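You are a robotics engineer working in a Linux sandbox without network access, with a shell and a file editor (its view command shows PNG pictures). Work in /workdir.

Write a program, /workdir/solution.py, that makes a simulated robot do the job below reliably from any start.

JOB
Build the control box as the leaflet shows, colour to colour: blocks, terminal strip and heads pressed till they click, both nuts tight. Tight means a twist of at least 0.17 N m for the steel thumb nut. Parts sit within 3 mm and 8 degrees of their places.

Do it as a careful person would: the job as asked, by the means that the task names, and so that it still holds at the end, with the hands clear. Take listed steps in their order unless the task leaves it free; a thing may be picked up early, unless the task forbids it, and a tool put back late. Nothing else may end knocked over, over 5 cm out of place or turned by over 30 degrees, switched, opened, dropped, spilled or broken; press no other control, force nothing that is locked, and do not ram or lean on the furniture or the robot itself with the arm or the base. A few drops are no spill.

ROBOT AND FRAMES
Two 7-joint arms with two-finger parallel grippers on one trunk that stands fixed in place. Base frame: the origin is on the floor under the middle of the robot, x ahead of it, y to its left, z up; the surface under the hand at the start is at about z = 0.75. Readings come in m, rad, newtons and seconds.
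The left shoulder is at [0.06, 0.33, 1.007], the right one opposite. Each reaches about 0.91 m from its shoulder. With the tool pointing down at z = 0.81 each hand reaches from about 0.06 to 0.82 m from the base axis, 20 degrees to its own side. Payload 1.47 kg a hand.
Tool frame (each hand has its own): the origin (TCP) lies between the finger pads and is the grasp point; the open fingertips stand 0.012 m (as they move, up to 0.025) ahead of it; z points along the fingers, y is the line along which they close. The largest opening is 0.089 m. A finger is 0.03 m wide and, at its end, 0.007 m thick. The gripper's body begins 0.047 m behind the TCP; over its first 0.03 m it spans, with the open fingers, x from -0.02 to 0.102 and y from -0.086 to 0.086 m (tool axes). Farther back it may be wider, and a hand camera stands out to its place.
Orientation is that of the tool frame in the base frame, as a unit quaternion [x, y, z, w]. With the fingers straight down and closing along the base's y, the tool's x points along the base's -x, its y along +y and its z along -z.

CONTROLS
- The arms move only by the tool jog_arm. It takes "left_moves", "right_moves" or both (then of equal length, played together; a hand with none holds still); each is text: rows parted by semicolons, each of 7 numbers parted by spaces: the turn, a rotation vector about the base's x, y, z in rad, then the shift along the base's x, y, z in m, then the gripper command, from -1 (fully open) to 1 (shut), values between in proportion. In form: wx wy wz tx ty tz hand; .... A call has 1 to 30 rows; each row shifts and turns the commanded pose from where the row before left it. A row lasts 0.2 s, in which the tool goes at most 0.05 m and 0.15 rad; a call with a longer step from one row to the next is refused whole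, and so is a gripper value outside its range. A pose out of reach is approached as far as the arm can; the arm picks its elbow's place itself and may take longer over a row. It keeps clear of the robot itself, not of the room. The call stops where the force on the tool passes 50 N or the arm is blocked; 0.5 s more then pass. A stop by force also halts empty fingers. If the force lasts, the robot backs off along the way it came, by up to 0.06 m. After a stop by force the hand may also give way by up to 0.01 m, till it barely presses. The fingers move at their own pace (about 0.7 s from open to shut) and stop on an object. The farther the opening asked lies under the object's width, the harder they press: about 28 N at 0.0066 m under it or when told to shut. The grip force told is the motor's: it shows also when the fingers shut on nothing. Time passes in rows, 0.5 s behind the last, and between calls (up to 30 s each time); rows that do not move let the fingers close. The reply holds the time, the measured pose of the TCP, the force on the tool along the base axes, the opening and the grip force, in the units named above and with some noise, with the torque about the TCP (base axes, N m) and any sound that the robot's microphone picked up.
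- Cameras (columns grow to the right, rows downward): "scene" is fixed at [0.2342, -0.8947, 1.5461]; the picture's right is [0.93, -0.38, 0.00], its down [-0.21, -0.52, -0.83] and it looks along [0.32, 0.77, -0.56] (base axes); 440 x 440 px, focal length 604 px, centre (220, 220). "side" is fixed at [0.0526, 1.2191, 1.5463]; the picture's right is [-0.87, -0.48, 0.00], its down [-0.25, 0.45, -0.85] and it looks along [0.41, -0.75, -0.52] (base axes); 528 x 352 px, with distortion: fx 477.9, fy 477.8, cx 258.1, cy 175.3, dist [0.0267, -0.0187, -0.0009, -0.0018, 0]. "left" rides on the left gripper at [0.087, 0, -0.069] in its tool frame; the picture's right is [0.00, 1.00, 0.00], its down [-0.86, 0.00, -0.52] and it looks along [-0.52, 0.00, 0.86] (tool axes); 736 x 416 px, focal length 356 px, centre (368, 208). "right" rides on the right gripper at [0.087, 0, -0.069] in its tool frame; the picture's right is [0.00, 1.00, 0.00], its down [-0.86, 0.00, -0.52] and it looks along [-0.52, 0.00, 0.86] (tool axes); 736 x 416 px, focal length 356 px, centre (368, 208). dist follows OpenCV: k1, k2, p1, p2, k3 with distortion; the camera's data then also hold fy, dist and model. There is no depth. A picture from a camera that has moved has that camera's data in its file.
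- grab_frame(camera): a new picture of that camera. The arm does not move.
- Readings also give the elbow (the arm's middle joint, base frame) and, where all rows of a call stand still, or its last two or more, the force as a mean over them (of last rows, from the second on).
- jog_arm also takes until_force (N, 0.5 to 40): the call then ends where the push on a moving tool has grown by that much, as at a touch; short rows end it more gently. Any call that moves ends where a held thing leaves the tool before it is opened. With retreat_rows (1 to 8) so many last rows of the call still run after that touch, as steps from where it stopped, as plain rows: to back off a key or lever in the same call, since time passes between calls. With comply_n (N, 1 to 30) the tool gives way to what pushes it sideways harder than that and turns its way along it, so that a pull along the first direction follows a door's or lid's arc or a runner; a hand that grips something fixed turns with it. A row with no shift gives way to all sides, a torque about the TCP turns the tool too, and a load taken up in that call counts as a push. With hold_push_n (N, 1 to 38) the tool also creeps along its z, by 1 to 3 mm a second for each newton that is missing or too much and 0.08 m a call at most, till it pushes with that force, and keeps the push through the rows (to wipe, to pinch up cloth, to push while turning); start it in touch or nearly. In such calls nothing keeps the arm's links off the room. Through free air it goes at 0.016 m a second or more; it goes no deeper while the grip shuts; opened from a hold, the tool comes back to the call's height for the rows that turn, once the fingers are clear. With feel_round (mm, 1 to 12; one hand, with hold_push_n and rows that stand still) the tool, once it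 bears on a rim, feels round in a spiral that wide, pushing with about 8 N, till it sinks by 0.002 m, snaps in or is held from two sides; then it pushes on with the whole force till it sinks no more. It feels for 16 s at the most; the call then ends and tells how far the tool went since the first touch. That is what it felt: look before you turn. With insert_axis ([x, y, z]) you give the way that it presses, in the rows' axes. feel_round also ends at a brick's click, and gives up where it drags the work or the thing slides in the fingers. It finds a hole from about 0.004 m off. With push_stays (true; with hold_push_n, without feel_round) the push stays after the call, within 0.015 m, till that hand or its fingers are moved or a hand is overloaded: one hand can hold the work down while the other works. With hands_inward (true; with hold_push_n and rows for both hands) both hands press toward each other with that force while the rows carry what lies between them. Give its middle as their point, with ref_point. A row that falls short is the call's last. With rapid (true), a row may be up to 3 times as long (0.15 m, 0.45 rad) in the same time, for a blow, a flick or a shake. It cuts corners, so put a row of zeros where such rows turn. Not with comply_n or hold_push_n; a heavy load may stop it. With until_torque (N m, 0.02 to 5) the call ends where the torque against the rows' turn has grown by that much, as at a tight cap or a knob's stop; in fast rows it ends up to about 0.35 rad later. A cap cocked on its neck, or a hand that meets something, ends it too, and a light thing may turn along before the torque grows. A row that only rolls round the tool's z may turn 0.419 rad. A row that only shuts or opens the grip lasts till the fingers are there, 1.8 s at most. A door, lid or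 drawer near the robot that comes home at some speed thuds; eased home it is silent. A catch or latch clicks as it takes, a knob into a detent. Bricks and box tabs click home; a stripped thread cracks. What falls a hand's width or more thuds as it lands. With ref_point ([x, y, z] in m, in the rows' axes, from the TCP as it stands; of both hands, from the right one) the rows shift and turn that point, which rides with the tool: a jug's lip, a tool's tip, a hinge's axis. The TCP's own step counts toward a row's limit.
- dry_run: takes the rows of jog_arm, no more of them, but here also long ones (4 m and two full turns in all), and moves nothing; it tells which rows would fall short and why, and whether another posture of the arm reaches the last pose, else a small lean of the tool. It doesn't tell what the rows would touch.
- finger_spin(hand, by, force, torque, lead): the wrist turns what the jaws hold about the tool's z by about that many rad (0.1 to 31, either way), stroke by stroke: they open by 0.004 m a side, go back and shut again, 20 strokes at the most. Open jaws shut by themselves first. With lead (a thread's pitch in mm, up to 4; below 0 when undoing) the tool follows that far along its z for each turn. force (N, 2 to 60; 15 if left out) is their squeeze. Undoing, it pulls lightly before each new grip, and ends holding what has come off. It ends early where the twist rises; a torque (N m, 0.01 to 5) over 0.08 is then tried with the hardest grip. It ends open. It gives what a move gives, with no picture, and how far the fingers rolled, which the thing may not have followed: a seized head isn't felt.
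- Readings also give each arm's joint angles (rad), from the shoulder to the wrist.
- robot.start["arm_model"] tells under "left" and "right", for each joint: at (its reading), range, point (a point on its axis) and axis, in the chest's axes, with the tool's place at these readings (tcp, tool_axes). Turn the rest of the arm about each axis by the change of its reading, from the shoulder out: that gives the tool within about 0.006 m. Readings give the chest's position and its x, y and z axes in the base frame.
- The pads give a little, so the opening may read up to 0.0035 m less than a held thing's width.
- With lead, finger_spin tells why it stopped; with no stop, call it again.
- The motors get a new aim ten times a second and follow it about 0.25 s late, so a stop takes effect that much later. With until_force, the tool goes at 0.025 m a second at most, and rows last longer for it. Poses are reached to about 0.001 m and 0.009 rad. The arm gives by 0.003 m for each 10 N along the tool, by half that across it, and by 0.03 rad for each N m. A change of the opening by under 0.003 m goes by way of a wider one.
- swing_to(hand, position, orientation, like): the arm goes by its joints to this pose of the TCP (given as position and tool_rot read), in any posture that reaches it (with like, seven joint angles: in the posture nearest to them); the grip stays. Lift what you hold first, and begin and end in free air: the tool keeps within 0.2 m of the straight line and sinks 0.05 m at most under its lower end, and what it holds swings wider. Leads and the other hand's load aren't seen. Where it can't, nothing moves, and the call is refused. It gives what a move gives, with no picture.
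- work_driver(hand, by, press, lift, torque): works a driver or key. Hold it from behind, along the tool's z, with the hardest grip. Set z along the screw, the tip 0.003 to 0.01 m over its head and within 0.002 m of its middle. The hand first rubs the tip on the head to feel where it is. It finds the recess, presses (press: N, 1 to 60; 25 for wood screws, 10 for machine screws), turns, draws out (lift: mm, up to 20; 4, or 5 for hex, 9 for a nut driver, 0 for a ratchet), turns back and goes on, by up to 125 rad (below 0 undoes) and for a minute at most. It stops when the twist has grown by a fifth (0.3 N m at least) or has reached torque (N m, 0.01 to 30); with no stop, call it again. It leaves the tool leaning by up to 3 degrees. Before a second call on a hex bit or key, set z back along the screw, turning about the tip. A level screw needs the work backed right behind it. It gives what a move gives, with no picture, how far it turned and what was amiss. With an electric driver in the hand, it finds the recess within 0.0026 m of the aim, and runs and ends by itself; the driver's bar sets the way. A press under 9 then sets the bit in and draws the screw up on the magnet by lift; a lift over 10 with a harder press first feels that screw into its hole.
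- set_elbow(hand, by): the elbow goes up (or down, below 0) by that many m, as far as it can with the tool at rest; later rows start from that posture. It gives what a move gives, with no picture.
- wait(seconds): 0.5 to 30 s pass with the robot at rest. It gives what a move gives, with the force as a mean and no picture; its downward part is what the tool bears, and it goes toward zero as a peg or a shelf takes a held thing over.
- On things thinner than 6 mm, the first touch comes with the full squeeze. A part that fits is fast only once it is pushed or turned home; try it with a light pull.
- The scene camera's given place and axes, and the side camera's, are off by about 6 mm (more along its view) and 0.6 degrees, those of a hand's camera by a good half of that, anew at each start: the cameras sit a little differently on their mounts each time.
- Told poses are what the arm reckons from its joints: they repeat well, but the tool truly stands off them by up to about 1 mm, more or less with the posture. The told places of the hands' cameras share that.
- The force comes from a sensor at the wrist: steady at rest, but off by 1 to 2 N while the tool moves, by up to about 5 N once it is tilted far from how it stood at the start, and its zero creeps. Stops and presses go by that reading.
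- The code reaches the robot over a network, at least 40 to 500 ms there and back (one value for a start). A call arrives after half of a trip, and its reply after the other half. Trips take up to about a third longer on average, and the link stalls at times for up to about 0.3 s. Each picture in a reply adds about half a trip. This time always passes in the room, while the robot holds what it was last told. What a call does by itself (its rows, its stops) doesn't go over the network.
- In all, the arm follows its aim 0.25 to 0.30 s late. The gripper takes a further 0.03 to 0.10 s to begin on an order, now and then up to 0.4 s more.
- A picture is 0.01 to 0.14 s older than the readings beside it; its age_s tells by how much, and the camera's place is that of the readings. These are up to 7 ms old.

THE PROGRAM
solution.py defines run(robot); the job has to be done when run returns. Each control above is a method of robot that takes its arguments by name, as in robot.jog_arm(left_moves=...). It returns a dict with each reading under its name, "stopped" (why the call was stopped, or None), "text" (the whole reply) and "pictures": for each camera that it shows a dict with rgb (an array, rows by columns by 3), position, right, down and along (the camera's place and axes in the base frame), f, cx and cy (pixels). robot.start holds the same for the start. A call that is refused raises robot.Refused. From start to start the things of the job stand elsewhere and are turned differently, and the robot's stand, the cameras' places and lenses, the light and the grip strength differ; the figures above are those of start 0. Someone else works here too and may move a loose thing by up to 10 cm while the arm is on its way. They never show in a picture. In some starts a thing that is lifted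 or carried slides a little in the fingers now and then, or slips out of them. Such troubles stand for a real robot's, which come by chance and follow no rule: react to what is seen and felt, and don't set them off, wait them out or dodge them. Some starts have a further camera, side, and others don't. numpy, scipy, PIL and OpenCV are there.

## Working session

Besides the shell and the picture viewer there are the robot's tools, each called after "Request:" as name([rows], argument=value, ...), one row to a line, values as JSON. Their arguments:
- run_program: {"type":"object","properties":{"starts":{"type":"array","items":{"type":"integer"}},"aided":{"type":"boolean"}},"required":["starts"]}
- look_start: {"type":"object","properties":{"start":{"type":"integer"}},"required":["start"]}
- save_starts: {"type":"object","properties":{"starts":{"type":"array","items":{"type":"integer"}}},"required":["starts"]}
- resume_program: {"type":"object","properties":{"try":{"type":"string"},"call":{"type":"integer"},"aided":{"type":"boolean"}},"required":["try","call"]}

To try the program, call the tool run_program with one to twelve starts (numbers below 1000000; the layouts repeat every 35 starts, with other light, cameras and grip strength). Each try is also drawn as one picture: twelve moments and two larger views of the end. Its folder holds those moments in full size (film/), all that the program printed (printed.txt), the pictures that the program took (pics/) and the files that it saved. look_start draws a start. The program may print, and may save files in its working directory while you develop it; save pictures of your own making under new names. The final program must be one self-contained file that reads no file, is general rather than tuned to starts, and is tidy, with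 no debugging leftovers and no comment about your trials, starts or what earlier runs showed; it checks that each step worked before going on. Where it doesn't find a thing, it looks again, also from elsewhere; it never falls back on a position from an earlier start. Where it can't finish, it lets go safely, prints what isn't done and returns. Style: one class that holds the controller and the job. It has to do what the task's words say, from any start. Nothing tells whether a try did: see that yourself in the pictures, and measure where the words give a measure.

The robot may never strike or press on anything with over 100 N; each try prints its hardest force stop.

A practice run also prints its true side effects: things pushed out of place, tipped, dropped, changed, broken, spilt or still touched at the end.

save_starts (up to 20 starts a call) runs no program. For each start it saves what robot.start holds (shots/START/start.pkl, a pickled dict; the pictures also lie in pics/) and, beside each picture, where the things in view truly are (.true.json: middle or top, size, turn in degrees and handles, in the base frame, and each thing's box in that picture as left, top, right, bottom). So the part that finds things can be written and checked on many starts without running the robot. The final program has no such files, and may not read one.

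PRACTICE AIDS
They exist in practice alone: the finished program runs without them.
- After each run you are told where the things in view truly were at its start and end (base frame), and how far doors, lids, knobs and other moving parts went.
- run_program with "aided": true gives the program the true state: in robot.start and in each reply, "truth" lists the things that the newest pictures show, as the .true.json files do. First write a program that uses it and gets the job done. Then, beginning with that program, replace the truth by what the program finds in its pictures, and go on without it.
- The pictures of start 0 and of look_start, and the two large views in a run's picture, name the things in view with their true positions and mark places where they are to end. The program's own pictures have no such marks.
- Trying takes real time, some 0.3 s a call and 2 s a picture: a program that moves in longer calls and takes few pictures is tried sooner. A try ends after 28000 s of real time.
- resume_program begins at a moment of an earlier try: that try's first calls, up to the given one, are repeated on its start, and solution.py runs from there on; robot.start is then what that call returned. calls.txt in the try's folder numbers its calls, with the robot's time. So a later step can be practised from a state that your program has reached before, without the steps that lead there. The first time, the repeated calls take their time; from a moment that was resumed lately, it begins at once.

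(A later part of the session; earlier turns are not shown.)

```bash
cd /workdir && cat > lib0.py <<'E'
import numpy as np, cv2, pickle
from scipy.spatial.transform import Rotation as Rot
np.set_printoptions(precision=4,suppress=True,linewidth=200)
FLIP=np.diag([1.,-1.,-1.])
def rot(v): return Rot.from_rotvec(v).as_matrix()
def Rz(a): return rot([0,0,a])
def Ry(a): return rot([0,a,0])
def Rx(a): return rot([a,0,0])
def wrap(a): return (a+np.pi)%(2*np.pi)-np.pi
def down(yaw,lean=0.): return Rz(yaw)@Ry(-lean)@FLIP   # yaw: direction of tool x (camera side)
SH={'left':np.array([.06,.33]),'right':np.array([.06,-.33])}
class B:
    def __init__(s,robot):
        s.r=robot; s.last=robot.start; s.g={h:(1 if robot.start[h+'_finger_force']>5 else s.cmd(robot.start[h+'_finger_gap'])) for h in SH}; s.n=0
    def cmd(s,gap): return float(np.clip(1-2*gap/0.089,-1,1))
    def pose(s,h): return np.array(s.last[h+'_position']),Rot.from_quat(s.last[h+'_tool_rot']).as_matrix()
    def show(s,h,tag):
        L=s.last
        extra={k:v for k,v in L.items() if not(k.startswith(('left','right','chest')) or k in('text','truth','pictures','t','stopped'))}
        print(tag,h[0],'t',L['t'],L[h+'_position'],'F',L[h+'_ft_force'],'T',L[h+'_torque'],'gap',L[h+'_finger_gap'],L[h+'_finger_force'],L['stopped'] or '',extra or '')
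    def jog(s,h,rows,tag='jog',**k):
        t=';'.join(' '.join('%.6f'%v for v in (list(r)+[s.g[h]])[:7]) for r in rows)
        s.last=s.r.jog_arm(**{h+'_moves':t},**k); s.show(h,tag)
        return s.last
    def shift(s,h,d,n=1,still=0,tag='shift',**k):
        return s.jog(h,[[0,0,0,*(np.array(d)/n)]]*n+[[0]*6]*still,tag,**k)
    def grip(s,h,gap):
        s.g[h]=s.cmd(gap); return s.jog(h,[[0]*6]*2,'grip %.4f'%gap)
    def move(s,h,p,yaw=None,lean=0.,gap=None,**k):
        p0,R0=s.pose(h); p=np.array(p,float)
        y0=np.arctan2(R0[0,1],-R0[1,1])
        if yaw is None: yaw=y0
        if gap is not None: s.g[h]=s.cmd(gap)
        az=lambda q:np.arctan2(*(q[:2]-SH[h])[::-1])
        j7=s.last[h+'_joint angles'][6]*(1 if h=='left' else -1)
        y0=az(p0)+j7+wrap(y0-az(p0)-j7); y1=az(p)+wrap(yaw-az(p))
        if abs(wrap(y1-y0))<0.05 and abs(y0-az(p))<3.3: y1=y0+wrap(y1-y0)
        e0=Rot.from_matrix(down(y0).T@R0).as_rotvec(); e1=Rot.from_matrix(down(0).T@down(0,lean)).as_rotvec()
        n=max(1,int(np.ceil(max((abs(y1-y0)+np.linalg.norm(e1-e0))/0.14,np.linalg.norm(p-p0)/0.045))))
        Rs=[down(y0+(y1-y0)*i/n)@rot(e0+(e1-e0)*i/n) for i in range(n+1)]
        rows=[[*Rot.from_matrix(Rs[i+1]@Rs[i].T).as_rotvec(),*((p-p0)/n)] for i in range(n)]+[[0]*6]
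        for i in range(0,len(rows),30): s.jog(h,rows[i:i+30],'move %s'%p,**k)
        print('    q',s.last[h+'_joint angles'],'rot err',Rot.from_matrix(s.pose(h)[1]@Rs[-1].T).as_rotvec())
        return s.last
    def snap(s,h,tag):
        r=s.r.grab_frame(camera=h); c=r['pictures'][h]
        pickle.dump(dict(cam=c,hand=h,tag=tag,read={k:v for k,v in s.last.items() if k not in('pictures','text')},truth=r.get('truth')),open('v%03d_%s.pkl'%(s.n,tag),'wb')); s.n+=1
        return c
E
cat lib0.py > solution.py; cat >> solution.py <<'E'
def run(robot):
    b=B(robot)
    def view(h,xy,z,yaw,tag,off=0.0,lean=0):
        yaw=np.radians(yaw)
        b.move(h,[xy[0]-off*np.cos(yaw),xy[1]-off*np.sin(yaw),z],yaw,lean); b.snap(h,tag)
    b.move('right',[0.3,-0.45,1.05],np.radians(90))
    base=[0.61,0.149]
    for yaw,z in [(-167,0.88),(-120,0.86),(-77,0.88),(13,0.86),(13,0.98),(60,0.92),(103,0.86)]:
        view('left',base,z,yaw,'base')
    view('left',[0.637,0.032],0.85,-77,'notch');view('left',[0.637,0.032],0.85,-140,'notch')
    view('left',[0.573,0.341],0.85,-90,'gland')
    for yaw,off in [(-72,0),(18,0),(60,0.0),(108,0.06),(160,0)]: view('left',[0.573,0.341],0.80,yaw,'gland',off)
    view('left',[0.45,0.45],0.88,90,'fing')
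    for g in (0.07,0.058,0.04,0.028,0.014,0.0):
        b.grip('left',g); b.snap('left','fing')
    b.grip('left',0.089)
    for yaw in (162,110,-108): view('left',[0.712,0.534],0.90,yaw,'cover')
    view('left',[0.718,0.349],0.9,-120,'strip');view('left',[0.718,0.349],0.82,-120,'strip')
    view('left',[0.471,0.113],0.88,-120,'block');view('left',[0.471,0.113],0.82,-170,'block')
    view('left',[0.485,0.216],0.80,-170,'nut')
    b.move('left',[0.3,0.45,1.05],np.radians(-90))
    for xy,t,z in [([0.495,-0.091],'mush',.82),([0.429,-0.023],'plunger',.825),([0.475,0.04],'green',.825),([0.427,-0.185],'blue',.825),([0.621,-0.137],'lamp',.825),([0.633,-0.23],'collar',.825)]:
        if t=='mush': b.move('right',[*xy,0.9],np.radians(150))
        view('right',xy,z,150,t); view('right',xy,z,60,t,-0.03)
    for d in (0,0,0.0003,0.0003,0.0003,0.001,-0.001,0):
        b.shift('right',[d,0,0],tag='small %g'%d)
E
```

```text
(no output)
```

Request:
run_program(starts=[0], aided=true)

```text
start 0: the program ran to its end; ended at 126 s after 96 calls; force stops 0; side effects: none; picture: runs/004_start0/film.png
truly, at the start (base frame, m): control box base middle [0.61, 0.149, 0.781], turned -77.0 degrees; cable gland middle [0.573, 0.341, 0.758], turned 18.0 degrees; control box cover middle [0.712, 0.534, 0.775], turned 72.0 degrees; button collar middle [0.757, -0.134, 0.755], turned -125.0 degrees; plunger middle [0.541, -0.199, 0.77], turned 59.0 degrees; button collar middle [0.845, -0.118, 0.755], turned -17.0 degrees; plunger middle [0.429, -0.023, 0.77], turned 137.0 degrees; button collar middle [0.633, -0.23, 0.755], turned -132.0 degrees; pilot lamp middle [0.621, -0.137, 0.77], turned 174.0 degrees; contact block middle [0.703, 0.164, 0.768], turned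 158.0 degrees; contact block middle [0.471, 0.113, 0.768], turned 69.0 degrees; contact block middle [0.754, 0.208, 0.768], turned -116.0 degrees; terminal strip middle [0.718, 0.349, 0.766], turned 101.0 degrees; steel thumb nut middle [0.485, 0.216, 0.757], turned -161.0 degrees; steel thumb nut middle [0.589, -0.043, 0.757], turned 30.0 degrees; stop mushroom middle [0.495, -0.091, 0.767], turned 85.0 degrees
truly, at the end (base frame, m): control box base middle [0.61, 0.149, 0.781], turned -77.0 degrees; cable gland middle [0.573, 0.341, 0.758], turned 18.0 degrees; control box cover middle [0.712, 0.534, 0.775], turned 72.0 degrees; button collar middle [0.757, -0.134, 0.755], turned -125.0 degrees; plunger middle [0.541, -0.199, 0.77], turned 59.0 degrees; button collar middle [0.845, -0.118, 0.755], turned -17.0 degrees; plunger middle [0.429, -0.023, 0.77], turned 137.0 degrees; button collar middle [0.633, -0.23, 0.755], turned -132.0 degrees; pilot lamp middle [0.621, -0.137, 0.77], turned 174.0 degrees; contact block middle [0.703, 0.164, 0.768], turned 158.0 degrees; contact block middle [0.471, 0.113, 0.768], turned 69.0 degrees; contact block middle [0.754, 0.208, 0.768], turned -116.0 degrees; terminal strip middle [0.718, 0.349, 0.766], turned 101.0 degrees; steel thumb nut middle [0.485, 0.216, 0.757], turned -161.0 degrees; steel thumb nut middle [0.589, -0.043, 0.757], turned 30.0 degrees; stop mushroom middle [0.495, -0.091, 0.767], turned 85.0 degrees
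] r t 96.1 [0.4742, 0.0399, 0.8254] F [0.1, 0.4, 0.1] T [-0.06, 0.02, 0.0] gap 0.0889 0.2  
    q [0.775, 0.452, -0.051, 1.868, 0.031, 0.82, -1.909] rot err [ 0.0033 -0.003  -0.0003]
move [0.49  0.066 0.825] r t 99.5 [0.4903, 0.0661, 0.8253] F [0.1, 0.0, -0.3] T [0.0, 0.01, 0.0] gap 0.0889 0.0  
    q [1.012, 0.565, -0.318, 1.717, 0.22, 0.895, -0.443] rot err [0.0007 0.0027 0.    ]
move [ 0.427 -0.185  0.825] r t 102.9 [0.4267, -0.1848, 0.8246] F [-0.1, 0.2, -0.3] T [-0.03, -0.01, -0.01] gap 0.0889 0.0  
    q [0.686, -0.003, -0.307, 2.508, -0.007, 0.634, -2.236] rot err [-0.0016 -0.0058  0.0016]
move [ 0.442 -0.159  0.825] r t 106.2 [0.442, -0.1591, 0.8255] F [-0.1, 0.1, -0.1] T [-0.01, -0.02, 0.0] gap 0.0889 0.0  
    q [0.702, 0.07, -0.281, 2.416, 0.037, 0.66, -0.653] rot err [ 0.0035  0.002  -0.0044]
move [ 0.621 -0.137  0.825] r t 109.6 [0.6208, -0.1376, 0.8246] F [0.0, 0.4, -0.1] T [-0.05, 0.0, 0.0] gap 0.0889 0.1  
    q [0.414, 0.571, -0.099, 1.677, 0.07, 0.899, -2.332] rot err [ 0.001   0.0039 -0.0003]
move [ 0.636 -0.111  0.825] r t 112.9 [0.6367, -0.1114, 0.8252] F [-0.3, 0.2, -0.1] T [-0.03, -0.03, 0.0] gap 0.0889 0.0  
    q [0.677, 0.684, -0.401, 1.548, 0.297, 0.969, -0.859] rot err [-0.0042 -0.0047 -0.0027]
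move [ 0.633 -0.23   0.825] r t 116.3 [0.6331, -0.2306, 0.8249] F [0.1, 0.2, -0.3] T [-0.03, 0.01, -0.01] gap 0.0889 0.1  
    q [0.291, 0.536, -0.138, 1.738, 0.089, 0.874, -2.505] rot err [-0.0024 -0.0014  0.0016]
move [ 0.648 -0.204  0.825] r t 119.7 [0.6475, -0.2039, 0.8248] F [0.0, 0.0, 0.0] T [0.0, 0.0, -0.01] gap 0.0889 0.1  
    q [0.557, 0.635, -0.428, 1.635, 0.316, 0.937, -1.03] rot err [ 0.0055 -0.0015 -0.0017]
small 0 r t 120.6 [0.6474, -0.204, 0.8249] F [0.0, 0.1, -0.2] T [-0.01, 0.0, 0.0] gap 0.0889 0.1  
small 0 r t 121.4 [0.6474, -0.204, 0.8248] F [0.1, 0.6, -0.2] T [-0.08, 0.01, 0.0] gap 0.0889 0.0  
small 0.0003 r t 122.2 [0.6474, -0.204, 0.8248] F [0.0, 0.4, -0.1] T [-0.07, 0.01, -0.01] gap 0.0889 0.1  
small 0.0003 r t 123.0 [0.6474, -0.204, 0.8248] F [0.0, 0.2, 0.0] T [-0.03, 0.0, -0.01] gap 0.0889 0.1  
small 0.0003 r t 123.8 [0.6482, -0.2045, 0.8248] F [0.1, 0.1, 0.0] T [-0.02, 0.01, 0.0] gap 0.0889 0.1  
small 0.001 r t 124.7 [0.6493, -0.2041, 0.8247] F [-0.2, 0.2, -0.3] T [-0.02, -0.03, -0.01] gap 0.0889 0.1  
small -0.001 r t 125.5 [0.6487, -0.2036, 0.8246] F [-0.1, 0.2, -0.2] T [-0.03, -0.01, 0.0] gap 0.0889 0.1  
small 0 r t 126.3 [0.6487, -0.2037, 0.8246] F [0.0, 0.2, -0.2] T [-0.03, 0.0, 0.0] gap 0.0889 0.1
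```

```bash
cd /workdir; ls runs; cut -c1-220 runs/004*/printed.txt
```

```text
003_start0
004_start0
move [ 0.3  -0.45  1.05] r t 3.2 [0.2999, -0.4506, 1.0504] F [0.1, 0.1, 0.0] T [-0.01, 0.01, 0.0] gap 0.0889 0.0  
    q [0.145, -0.819, -0.405, 2.405, -0.291, 1.515, -1.693] rot err [ 0.      0.     -0.0014]
move [0.61  0.149 0.88 ] l t 5.2 [0.6096, 0.1494, 0.8806] F [0.2, 0.1, 0.3] T [-0.01, 0.03, 0.0] gap 0.0889 0.0  
    q [2.686, -0.688, -2.152, 1.667, -0.628, 1.14, -2.208] rot err [ 0.006   0.0007 -0.0025]
move [0.61  0.149 0.86 ] l t 7.4 [0.6106, 0.1488, 0.8602] F [-0.2, -0.1, 0.4] T [0.02, -0.03, 0.0] gap 0.0889 0.1  
    q [2.789, -0.634, -2.318, 1.703, -0.527, 1.037, -1.44] rot err [-0.0025 -0.0037  0.0045]
move [0.61  0.149 0.88 ] l t 9.6 [0.6101, 0.1485, 0.8797] F [0.1, 0.0, 0.0] T [-0.01, 0.02, -0.01] gap 0.0889 0.0  
    q [2.786, -0.607, -2.302, 1.682, -0.506, 1.08, -0.709] rot err [ 0.0019 -0.0041 -0.0015]
move [0.61  0.149 0.86 ] l t 12.9 [0.6098, 0.1485, 0.8603] F [0.3, -0.3, 0.5] T [0.05, 0.04, 0.0] gap 0.0889 0.1  
    q [2.784, -0.639, -2.307, 1.7, -0.536, 1.045, 0.883] rot err [ 0.      0.     -0.0005]
move [0.61  0.149 0.98 ] l t 14.5 [0.6101, 0.1488, 0.9804] F [0.4, -0.4, -0.1] T [0.05, 0.05, -0.01] gap 0.0889 0.1  
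    q [2.758, -0.525, -2.217, 1.513, -0.426, 1.316, 0.808] rot err [-0.0018 -0.0022 -0.0025]
move [0.61  0.149 0.92 ] l t 16.7 [0.6101, 0.1487, 0.9194] F [-0.2, -0.2, 0.0] T [0.02, -0.04, -0.01] gap 0.0889 0.2  
    q [2.775, -0.565, -2.272, 1.623, -0.461, 1.173, 1.66] rot err [0.0007 0.0027 0.0045]
move [0.61  0.149 0.86 ] l t 18.8 [0.6102, 0.1494, 0.8597] F [0.2, 0.0, 0.2] T [0.0, 0.03, -0.01] gap 0.0889 0.0  
    q [2.791, -0.63, -2.321, 1.709, -0.531, 1.033, 2.452] rot err [ 0.0022 -0.0069  0.0013]
move [0.637 0.032 0.85 ] l t 24.4 [0.6381, 0.0324, 0.8509] F [0.4, 0.0, 0.2] T [0.0, 0.04, -0.01] gap 0.0889 0.1  
    q [2.957, -1.11, -1.951, 1.264, -1.007, 1.386, -0.414] rot err [-0.0028 -0.0003 -0.0043]
move [0.637 0.032 0.85 ] l t 26.9 [0.6367, 0.0319, 0.8496] F [-0.1, -0.1, -0.1] T [0.02, -0.01, -0.01] gap 0.0889 0.1  
    q [2.925, -1.182, -1.843, 1.271, -1.119, 1.442, -1.468] rot err [-0.0005 -0.0044  0.0042]
move [0.573 0.341 0.85 ] l t 29.6 [0.5728, 0.3403, 0.851] F [0.2, 0.0, -0.2] T [-0.01, 0.02, -0.01] gap 0.0889 0.0  
    q [1.97, -0.929, -1.728, 1.96, -1.005, 1.218, -0.937] rot err [ 0.0014 -0.0042 -0.    ]
move [0.573 0.341 0.8  ] l t 31.2 [0.5732, 0.3411, 0.7996] F [0.3, -0.2, -0.2] T [0.04, 0.04, -0.01] gap 0.0889 0.1  
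    q [2.035, -0.946, -1.868, 1.977, -1.049, 1.108, -0.611] rot err [ 0.0007  0.0044 -0.0004]
move [0.573 0.341 0.8  ] l t 34.5 [0.573, 0.3407, 0.7995] F [-0.1, 0.1, 0.0] T [-0.02, -0.03, -0.01] gap 0.0889 0.0  
    q [2.133, -0.745, -2.042, 2.004, -0.841, 0.942, 0.853] rot err [-0.0003  0.002   0.001 ]
move [0.573 0.341 0.8  ] l t 36.7 [0.5736, 0.3416, 0.8007] F [-0.1, 0.1, 0.0] T [-0.03, -0.03, -0.01] gap 0.0889 0.0  
    q [2.218, -0.641, -2.159, 2.019, -0.717, 0.869, 1.51] rot err [ 0.0055 -0.0015 -0.0044]
move [0.5915 0.2839 0.8   ] l t 39.0 [0.5915, 0.2845, 0.8] F [-0.2, -0.1, 0.1] T [0.02, -0.03, -0.01] gap 0.0889 0.1  
    q [2.47, -0.621, -2.306, 1.943, -0.613, 0.853, 2.379] rot err [ 0.0028  0.0004 -0.0004]
move [0.573 0.341 0.8  ] l t 41.4 [0.5729, 0.3412, 0.8003] F [0.2, -0.3, 0.1] T [0.03, 0.02, -0.01] gap 0.0889 0.1  
    q [2.51, -0.468, -2.499, 2.051, -0.414, 0.745, 3.063] rot err [ 0.0036 -0.0027  0.0033]
move [0.45 0.45 0.88] l t 44.2 [0.4495, 0.4503, 0.8803] F [-0.2, -0.1, 0.5] T [0.03, -0.04, -0.02] gap 0.0889 0.2  
    q [1.946, 0.129, -2.253, 2.396, 0.134, 0.833, 1.168] rot err [0.     0.0028 0.    ]
grip 0.0700 l t 45.5 [0.4504, 0.4498, 0.8802] F [0.0, -0.1, -0.2] T [0.02, -0.01, 0.0] gap 0.07 0.1  
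grip 0.0580 l t 46.9 [0.4504, 0.4498, 0.8802] F [-0.2, -0.1, -0.4] T [0.02, -0.02, 0.0] gap 0.0581 0.1  
grip 0.0400 l t 48.2 [0.4504, 0.4498, 0.8802] F [0.0, -0.1, -0.2] T [0.02, -0.01, 0.0] gap 0.04 0.1  
grip 0.0280 l t 49.6 [0.4504, 0.4498, 0.8802] F [-0.2, -0.1, 0.1] T [0.01, -0.04, 0.0] gap 0.0279 0.1  
grip 0.0140 l t 50.9 [0.4504, 0.4498, 0.8802] F [0.0, 0.0, 0.1] T [0.0, -0.02, -0.01] gap 0.0141 0.0  
grip 0.0000 l t 52.3 [0.4504, 0.4498, 0.8802] F [0.0, -0.1, -0.2] T [0.02, -0.01, 0.0] gap 0.0 22.3  
grip 0.0890 l t 54.0 [0.4504, 0.4498, 0.8802] F [-0.1, -0.3, -0.1] T [0.04, -0.03, 0.0] gap 0.0889 0.0  
move [0.712 0.534 0.9  ] l t 56.6 [0.7121, 0.5349, 0.8994] F [0.6, -0.3, -0.3] T [0.05, 0.07, 0.0] gap 0.0889 0.0  
    q [2.567, -0.92, -2.601, 0.958, -0.429, 1.358, 2.697] rot err [-0.0026 -0.0036 -0.001 ]
move [0.712 0.534 0.9  ] l t 59.0 [0.7122, 0.5332, 0.8997] F [0.3, -0.4, 0.1] T [0.06, 0.04, -0.01] gap 0.0889 0.2  
    q [2.52, -0.953, -2.478, 0.946, -0.536, 1.389, 1.831] rot err [-0.0005  0.0028 -0.0009]
move [0.712 0.534 0.9  ] l t 65.5 [0.712, 0.5333, 0.9003] F [0.1, -0.4, -0.2] T [0.07, 0.0, -0.01] gap 0.0889 0.1  
    q [2.381, -1.124, -2.005, 0.904, -0.955, 1.541, -1.847] rot err [-0.0024  0.0032  0.0048]
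move [0.718 0.349 0.9  ] l t 67.7 [0.7176, 0.3493, 0.8999] F [0.1, 0.0, -0.2] T [-0.01, 0.01, 0.0] gap 0.0889 0.0  
    q [2.515, -1.054, -1.963, 1.141, -0.942, 1.477, -1.712] rot err [0.0045 0.0003 0.0045]
move [0.718 0.349 0.82 ] l t 69.0 [0.7181, 0.3487, 0.8199] F [-0.1, 0.1, 0.1] T [0.0, -0.02, 0.0] gap 0.0889 0.0  
    q [2.492, -1.154, -2.007, 1.23, -1.018, 1.342, -1.679] rot err [-0.001   0.0017 -0.0044]
move [0.471 0.113 0.88 ] l t 71.8 [0.4704, 0.1125, 0.8799] F [0.0, -0.2, 0.0] T [0.02, 0.01, 0.0] gap 0.0889 0.1  
    q [2.276, -0.763, -1.599, 2.133, -0.855, 1.157, -1.004] rot err [ 0.      0.     -0.0072]
move [0.471 0.113 0.82 ] l t 74.2 [0.4713, 0.1139, 0.8199] F [-0.2, 0.0, -0.3] T [0.0, -0.04, 0.0] gap 0.0889 0.0  
    q [2.334, -0.955, -1.689, 2.162, -1.087, 1.154, -1.749] rot err [-0.0038 -0.0023  0.0037]
move [0.485 0.216 0.8  ] l t 75.7 [0.4852, 0.2164, 0.7996] F [0.1, -0.4, -0.1] T [0.07, 0.01, -0.01] gap 0.0889 0.0  
    q [2.061, -0.969, -1.696, 2.253, -1.14, 1.122, -1.929] rot err [0.0038 0.0023 0.0057]
move [0.3  0.45 1.05] l t 78.7 [0.3003, 0.4499, 1.0495] F [0.3, -0.1, -0.3] T [0.03, 0.04, -0.02] gap 0.0889 0.1  
    q [0.791, -1.147, -0.686, 2.36, -0.628, 1.777, -1.255] rot err [-0.0014  0.0014 -0.0028]
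move [ 0.495 -0.091  0.9  ] r t 81.5 [0.4951, -0.0912, 0.9003] F [0.0, 0.2, 0.0] T [-0.02, 0.0, 0.0] gap 0.0889 0.1  
    q [0.674, 0.164, -0.18, 2.044, 0.042, 0.937, -2.149] rot err [0.0044 0.0009 0.0016]
move [ 0.495 -0.091  0.82 ] r t 82.7 [0.4949, -0.0914, 0.8199] F [0.1, 0.1, 0.2] T [-0.01, -0.01, -0.01] gap 0.0889 0.2  
    q [0.656, 0.3, -0.157, 2.121, 0.061, 0.73, -2.157] rot err [-0.0063 -0.0004 -0.0003]
move [ 0.51  -0.065  0.82 ] r t 86.1 [0.5108, -0.0649, 0.8204] F [-0.2, 0.0, -0.1] T [0.0, -0.03, 0.0] gap 0.0889 0.0  
    q [0.89, 0.394, -0.38, 2.009, 0.202, 0.775, -0.654] rot err [-0.0017 -0.001   0.    ]
move [ 0.429 -0.023  0.825] r t 89.4 [0.4294, -0.0224, 0.8251] F [0.0, 0.0, -0.2] T [0.0, -0.02, 0.0] gap 0.0889 0.0  
    q [0.815, 0.243, -0.122, 2.183, 0.045, 0.717, -1.955] rot err [ 0.0019 -0.0005 -0.0028]
move [0.444 0.003 0.825] r t 92.8 [0.4435, 0.0026, 0.8255] F [-0.4, 0.0, -0.2] T [0.0, -0.05, 0.0] gap 0.0889 0.1  
    q [1.023, 0.332, -0.323, 2.073, 0.159, 0.757, -0.452] rot err [0.0052 0.003  0.0045]
move [0.475 0.04  0.825] r t 96.1 [0.4742, 0.0399, 0.8254] F [0.1, 0.4, 0.1] T [-0.06, 0.02, 0.0] gap 0.0889 0.2  
    q [0.775, 0.452, -0.051, 1.868, 0.031, 0.82, -1.909] rot err [ 0.0033 -0.003  -0.0003]
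move [0.49  0.066 0.825] r t 99.5 [0.4903, 0.0661, 0.8253] F [0.1, 0.0, -0.3] T [0.0, 0.01, 0.0] gap 0.0889 0.0  
    q [1.012, 0.565, -0.318, 1.717, 0.22, 0.895, -0.443] rot err [0.0007 0.0027 0.    ]
move [ 0.427 -0.185  0.825] r t 102.9 [0.4267, -0.1848, 0.8246] F [-0.1, 0.2, -0.3] T [-0.03, -0.01, -0.01] gap 0.0889 0.0  
    q [0.686, -0.003, -0.307, 2.508, -0.007, 0.634, -2.236] rot err [-0.0016 -0.0058  0.0016]
move [ 0.442 -0.159  0.825] r t 106.2 [0.442, -0.1591, 0.8255] F [-0.1, 0.1, -0.1] T [-0.01, -0.02, 0.0] gap 0.0889 0.0  
    q [0.702, 0.07, -0.281, 2.416, 0.037, 0.66, -0.653] rot err [ 0.0035  0.002  -0.0044]
move [ 0.621 -0.137  0.825] r t 109.6 [0.6208, -0.1376, 0.8246] F [0.0, 0.4, -0.1] T [-0.05, 0.0, 0.0] gap 0.0889 0.1  
    q [0.414, 0.571, -0.099, 1.677, 0.07, 0.899, -2.332] rot err [ 0.001   0.0039 -0.0003]
move [ 0.636 -0.111  0.825] r t 112.9 [0.6367, -0.1114, 0.8252] F [-0.3, 0.2, -0.1] T [-0.03, -0.03, 0.0] gap 0.0889 0.0  
    q [0.677, 0.684, -0.401, 1.548, 0.297, 0.969, -0.859] rot err [-0.0042 -0.0047 -0.0027]
move [ 0.633 -0.23   0.825] r t 116.3 [0.6331, -0.2306, 0.8249] F [0.1, 0.2, -0.3] T [-0.03, 0.01, -0.01] gap 0.0889 0.1  
    q [0.291, 0.536, -0.138, 1.738, 0.089, 0.874, -2.505] rot err [-0.0024 -0.0014  0.0016]
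move [ 0.648 -0.204  0.825] r t 119.7 [0.6475, -0.2039, 0.8248] F [0.0, 0.0, 0.0] T [0.0, 0.0, -0.01] gap 0.0889 0.1  
    q [0.557, 0.635, -0.428, 1.635, 0.316, 0.937, -1.03] rot err [ 0.0055 -0.0015 -0.0017]
small 0 r t 120.6 [0.6474, -0.204, 0.8249] F [0.0, 0.1, -0.2] T [-0.01, 0.0, 0.0] gap 0.0889 0.1  
small 0 r t 121.4 [0.6474, -0.204, 0.8248] F [0.1, 0.6, -0.2] T [-0.08, 0.01, 0.0] gap 0.0889 0.0  
small 0.0003 r t 122.2 [0.6474, -0.204, 0.8248] F [0.0, 0.4, -0.1] T [-0.07, 0.01, -0.01] gap 0.0889 0.1  
small 0.0003 r t 123.0 [0.6474, -0.204, 0.8248] F [0.0, 0.2, 0.0] T [-0.03, 0.0, -0.01] gap 0.0889 0.1  
small 0.0003 r t 123.8 [0.6482, -0.2045, 0.8248] F [0.1, 0.1, 0.0] T [-0.02, 0.01, 0.0] gap 0.0889 0.1  
small 0.001 r t 124.7 [0.6493, -0.2041, 0.8247] F [-0.2, 0.2, -0.3] T [-0.02, -0.03, -0.01] gap 0.0889 0.1  
small -0.001 r t 125.5 [0.6487, -0.2036, 0.8246] F [-0.1, 0.2, -0.2] T [-0.03, -0.01, 0.0] gap 0.0889 0.1  
small 0 r t 126.3 [0.6487, -0.2037, 0.8246] F [0.0, 0.2, -0.2] T [-0.03, 0.0, 0.0] gap 0.0889 0.1  
```

```bash
cd /workdir && cat > vw.py <<'E'
import pickle,glob,numpy as np,cv2
from scipy.spatial.transform import Rotation as Rot
np.set_printoptions(precision=4,suppress=True,linewidth=200)
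def load(run,pat='*'):
    return [dict(pickle.load(open(f,'rb')),file=f) for f in sorted(glob.glob(f'/workdir/runs/{run}*/v*_{pat}.pkl'))]
def proj(c,P):
    P=np.atleast_2d(P)-c['position'];z=P@c['along']
    return np.c_[c['cx']+c['f']*(P@c['right'])/z,c['cy']+c['f']*(P@c['down'])/z]
def crop(c,P,half,size,gain=1.5):
    u,v=proj(c,P)[0];k=size/(2*half)
    M=np.array([[-k,0,size/2+k*u],[0,-k,size/2+k*v]])
    return np.clip(cv2.warpAffine(c['rgb'],M,(size,size),flags=cv2.INTER_CUBIC)*gain,0,255).astype(np.uint8)
def sheet(ims,cols,out='/tmp/a.png'):
    h=max(i.shape[0] for i in ims);w=max(i.shape[1] for i in ims)
    W=np.zeros((h*((len(ims)+cols-1)//cols),w*cols,3),np.uint8)
    for k,i in enumerate(ims): W[h*(k//cols):h*(k//cols)+i.shape[0],w*(k%cols):w*(k%cols)+i.shape[1]]=i
    cv2.imwrite(out,W[:,:,::-1])
E
cat > /tmp/a.py <<'E'
import sys; sys.path.insert(0,'/workdir')
from vw import *
V=load('004')
for v in V[::3]:
    c=v['cam'];h=v['hand'];r=v['read'];A=np.array([c['right'],c['down'],c['along']])
    R=Rot.from_quat(r[h+'_tool_rot']).as_matrix()
    print(h,A@(r[h+'_position']-c['position']),R.T@c['along'],R.T@c['right'])
pos=dict(gland=[.573,.341,.758],strip=[.718,.349,.766],block=[.471,.113,.768],nut=[.485,.216,.757],mush=[.495,-.091,.767],plunger=[.429,-.023,.77],green=[.475,.04,.76],blue=[.427,-.185,.765],lamp=[.621,-.137,.77],collar=[.633,-.23,.755],notch=[.634,.04,.78])
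sheet([crop(v['cam'],pos[v['tag']],110 if v['tag']=='notch' else 80,290) for v in V if v['tag'] in pos],6)
E
python3 /tmp/a.py
```

```text
left [0.0003 0.0383 0.1038] [-0.5171 -0.0007  0.8561] [0.0024 1.     0.0024]
left [-0.0001  0.0381  0.1039] [-0.5161  0.0012  0.8565] [ 0.0013  1.     -0.0007]
left [0.0004 0.0384 0.1043] [-0.5177  0.0009  0.8556] [ 0.0014  1.     -0.0002]
left [-0.0003  0.0385  0.1041] [-0.5174 -0.0002  0.8557] [0.0004 1.     0.0005]
left [0.0002 0.0383 0.1041] [-0.5166  0.0019  0.8563] [ 0.0016  1.     -0.0011]
left [0.0001 0.0385 0.1041] [-0.518   0.0007  0.8554] [0.0017 1.     0.0001]
left [0.     0.038  0.1045] [-0.5178  0.0003  0.8555] [0.0014 1.     0.0006]
left [0.     0.038  0.1045] [-0.5178  0.0003  0.8555] [0.0015 1.     0.0006]
left [-0.0005  0.0383  0.1043] [-0.5164 -0.0006  0.8563] [0.0015 1.     0.0016]
left [-0.      0.0381  0.1041] [-0.5172 -0.0002  0.8559] [0.0006 1.0001 0.0006]
right [-0.0001  0.0389  0.1045] [-0.5172  0.0004  0.8559] [0.0019 1.     0.0008]
right [0.0002 0.0383 0.1045] [-0.5163  0.0024  0.8564] [ 0.0019  1.     -0.0017]
right [-0.0005  0.0386  0.1047] [-0.5165 -0.0006  0.8563] [0.0002 1.     0.0008]
right [0.0001 0.0386 0.1048] [-0.5175  0.0018  0.8556] [ 0.0028  0.9999 -0.0005]
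```

View /tmp/a.png

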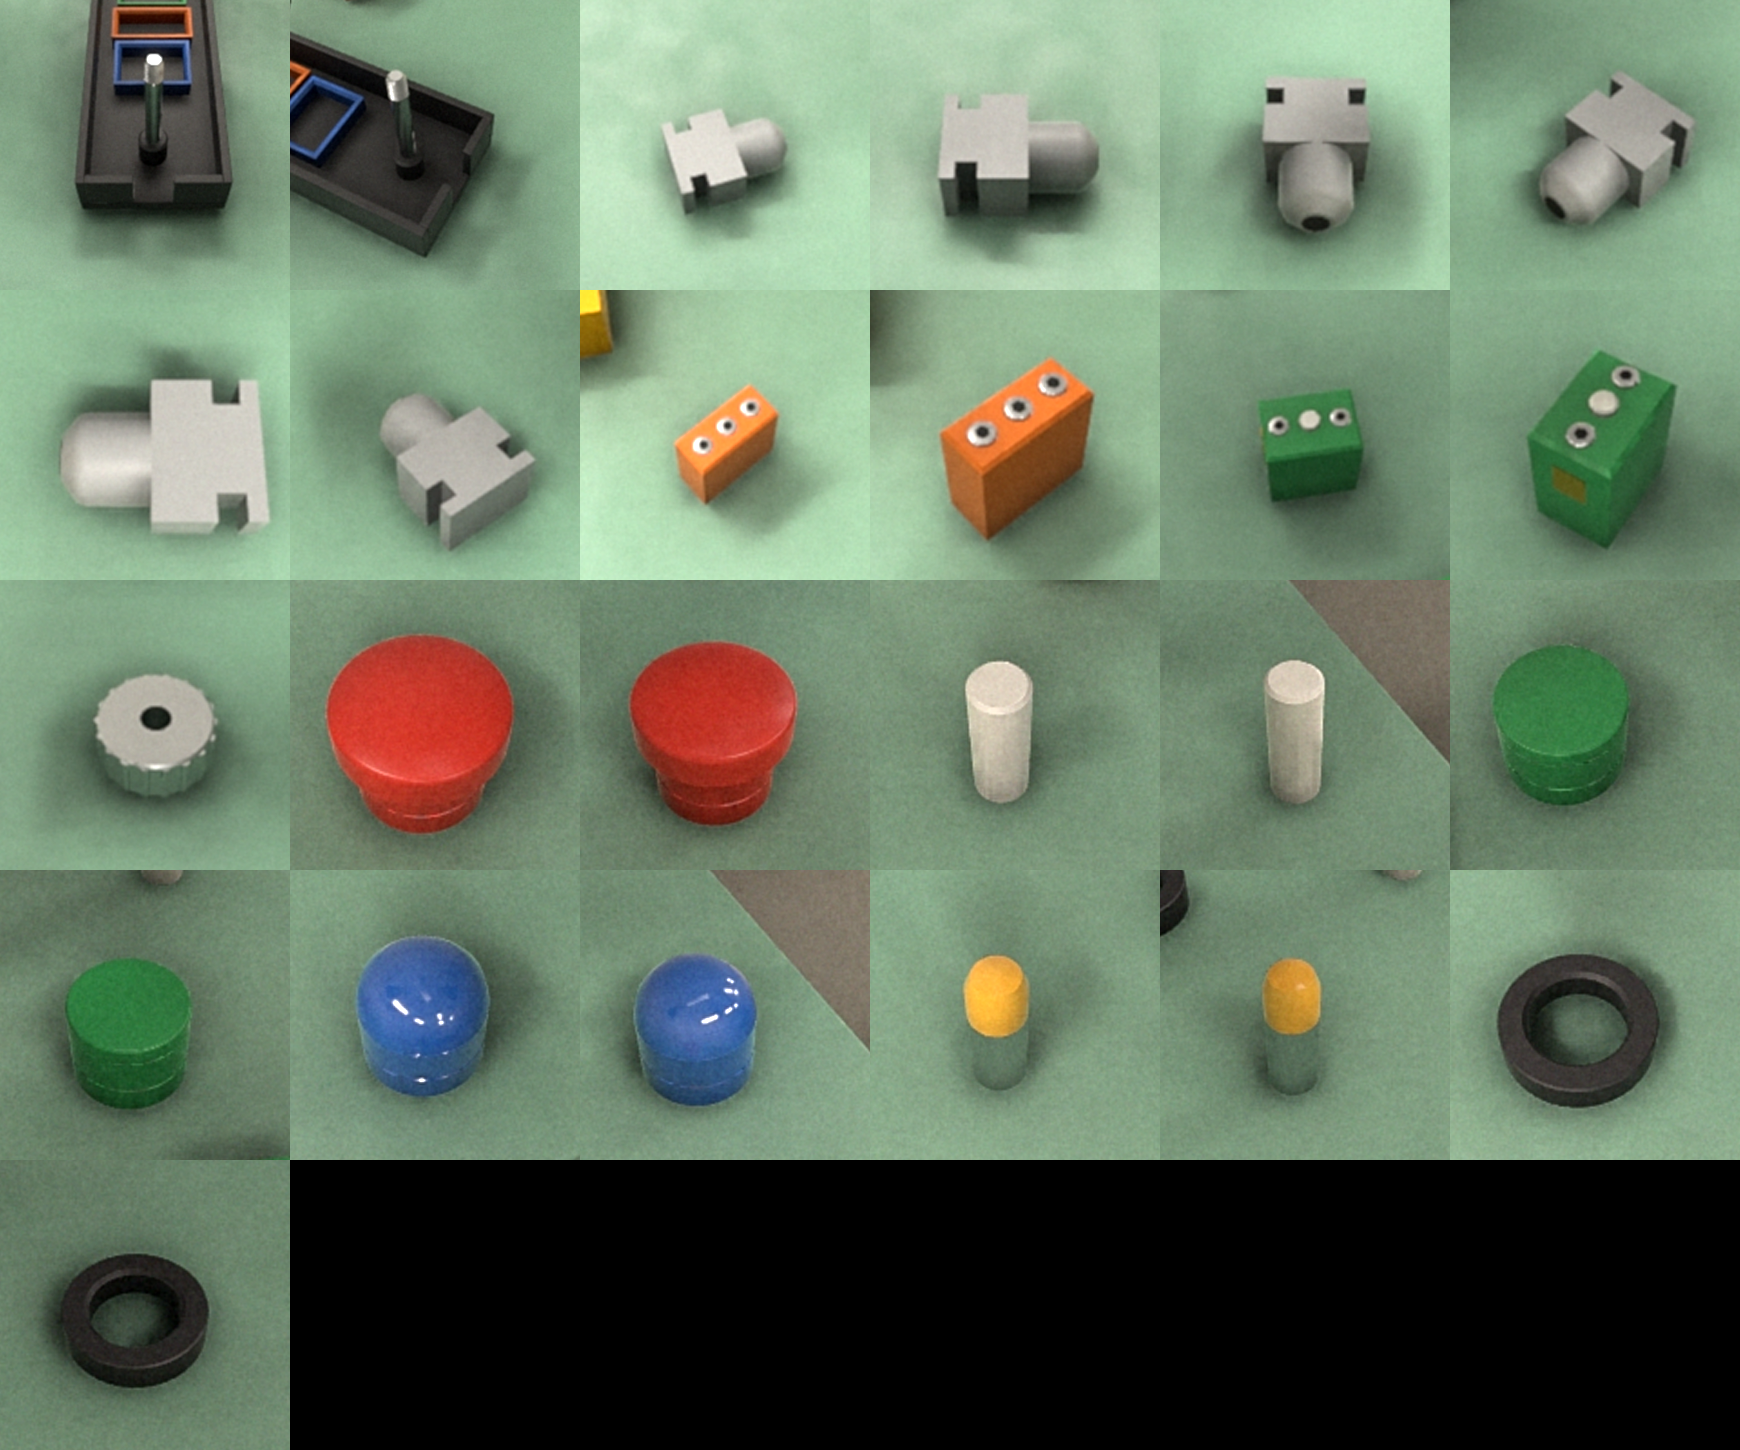

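```bash
cd /workdir && cat > /tmp/a.py <<'E'
import sys; sys.path.insert(0,'/workdir')
from vw import *
V=load('004')
F=[v for v in V if v['tag']=='fing'];C=[v for v in V if v['tag']=='cover'];B=[v for v in V if v['tag']=='base']
g=lambda v:(255*(v['cam']['rgb']/255.)**0.6).astype(np.uint8)
sheet([g(v) for v in (F[0],F[2],F[4],F[6],C[0],C[2],B[2],B[3])],2)
E
python3 /tmp/a.py
```

```text
(no output)
```

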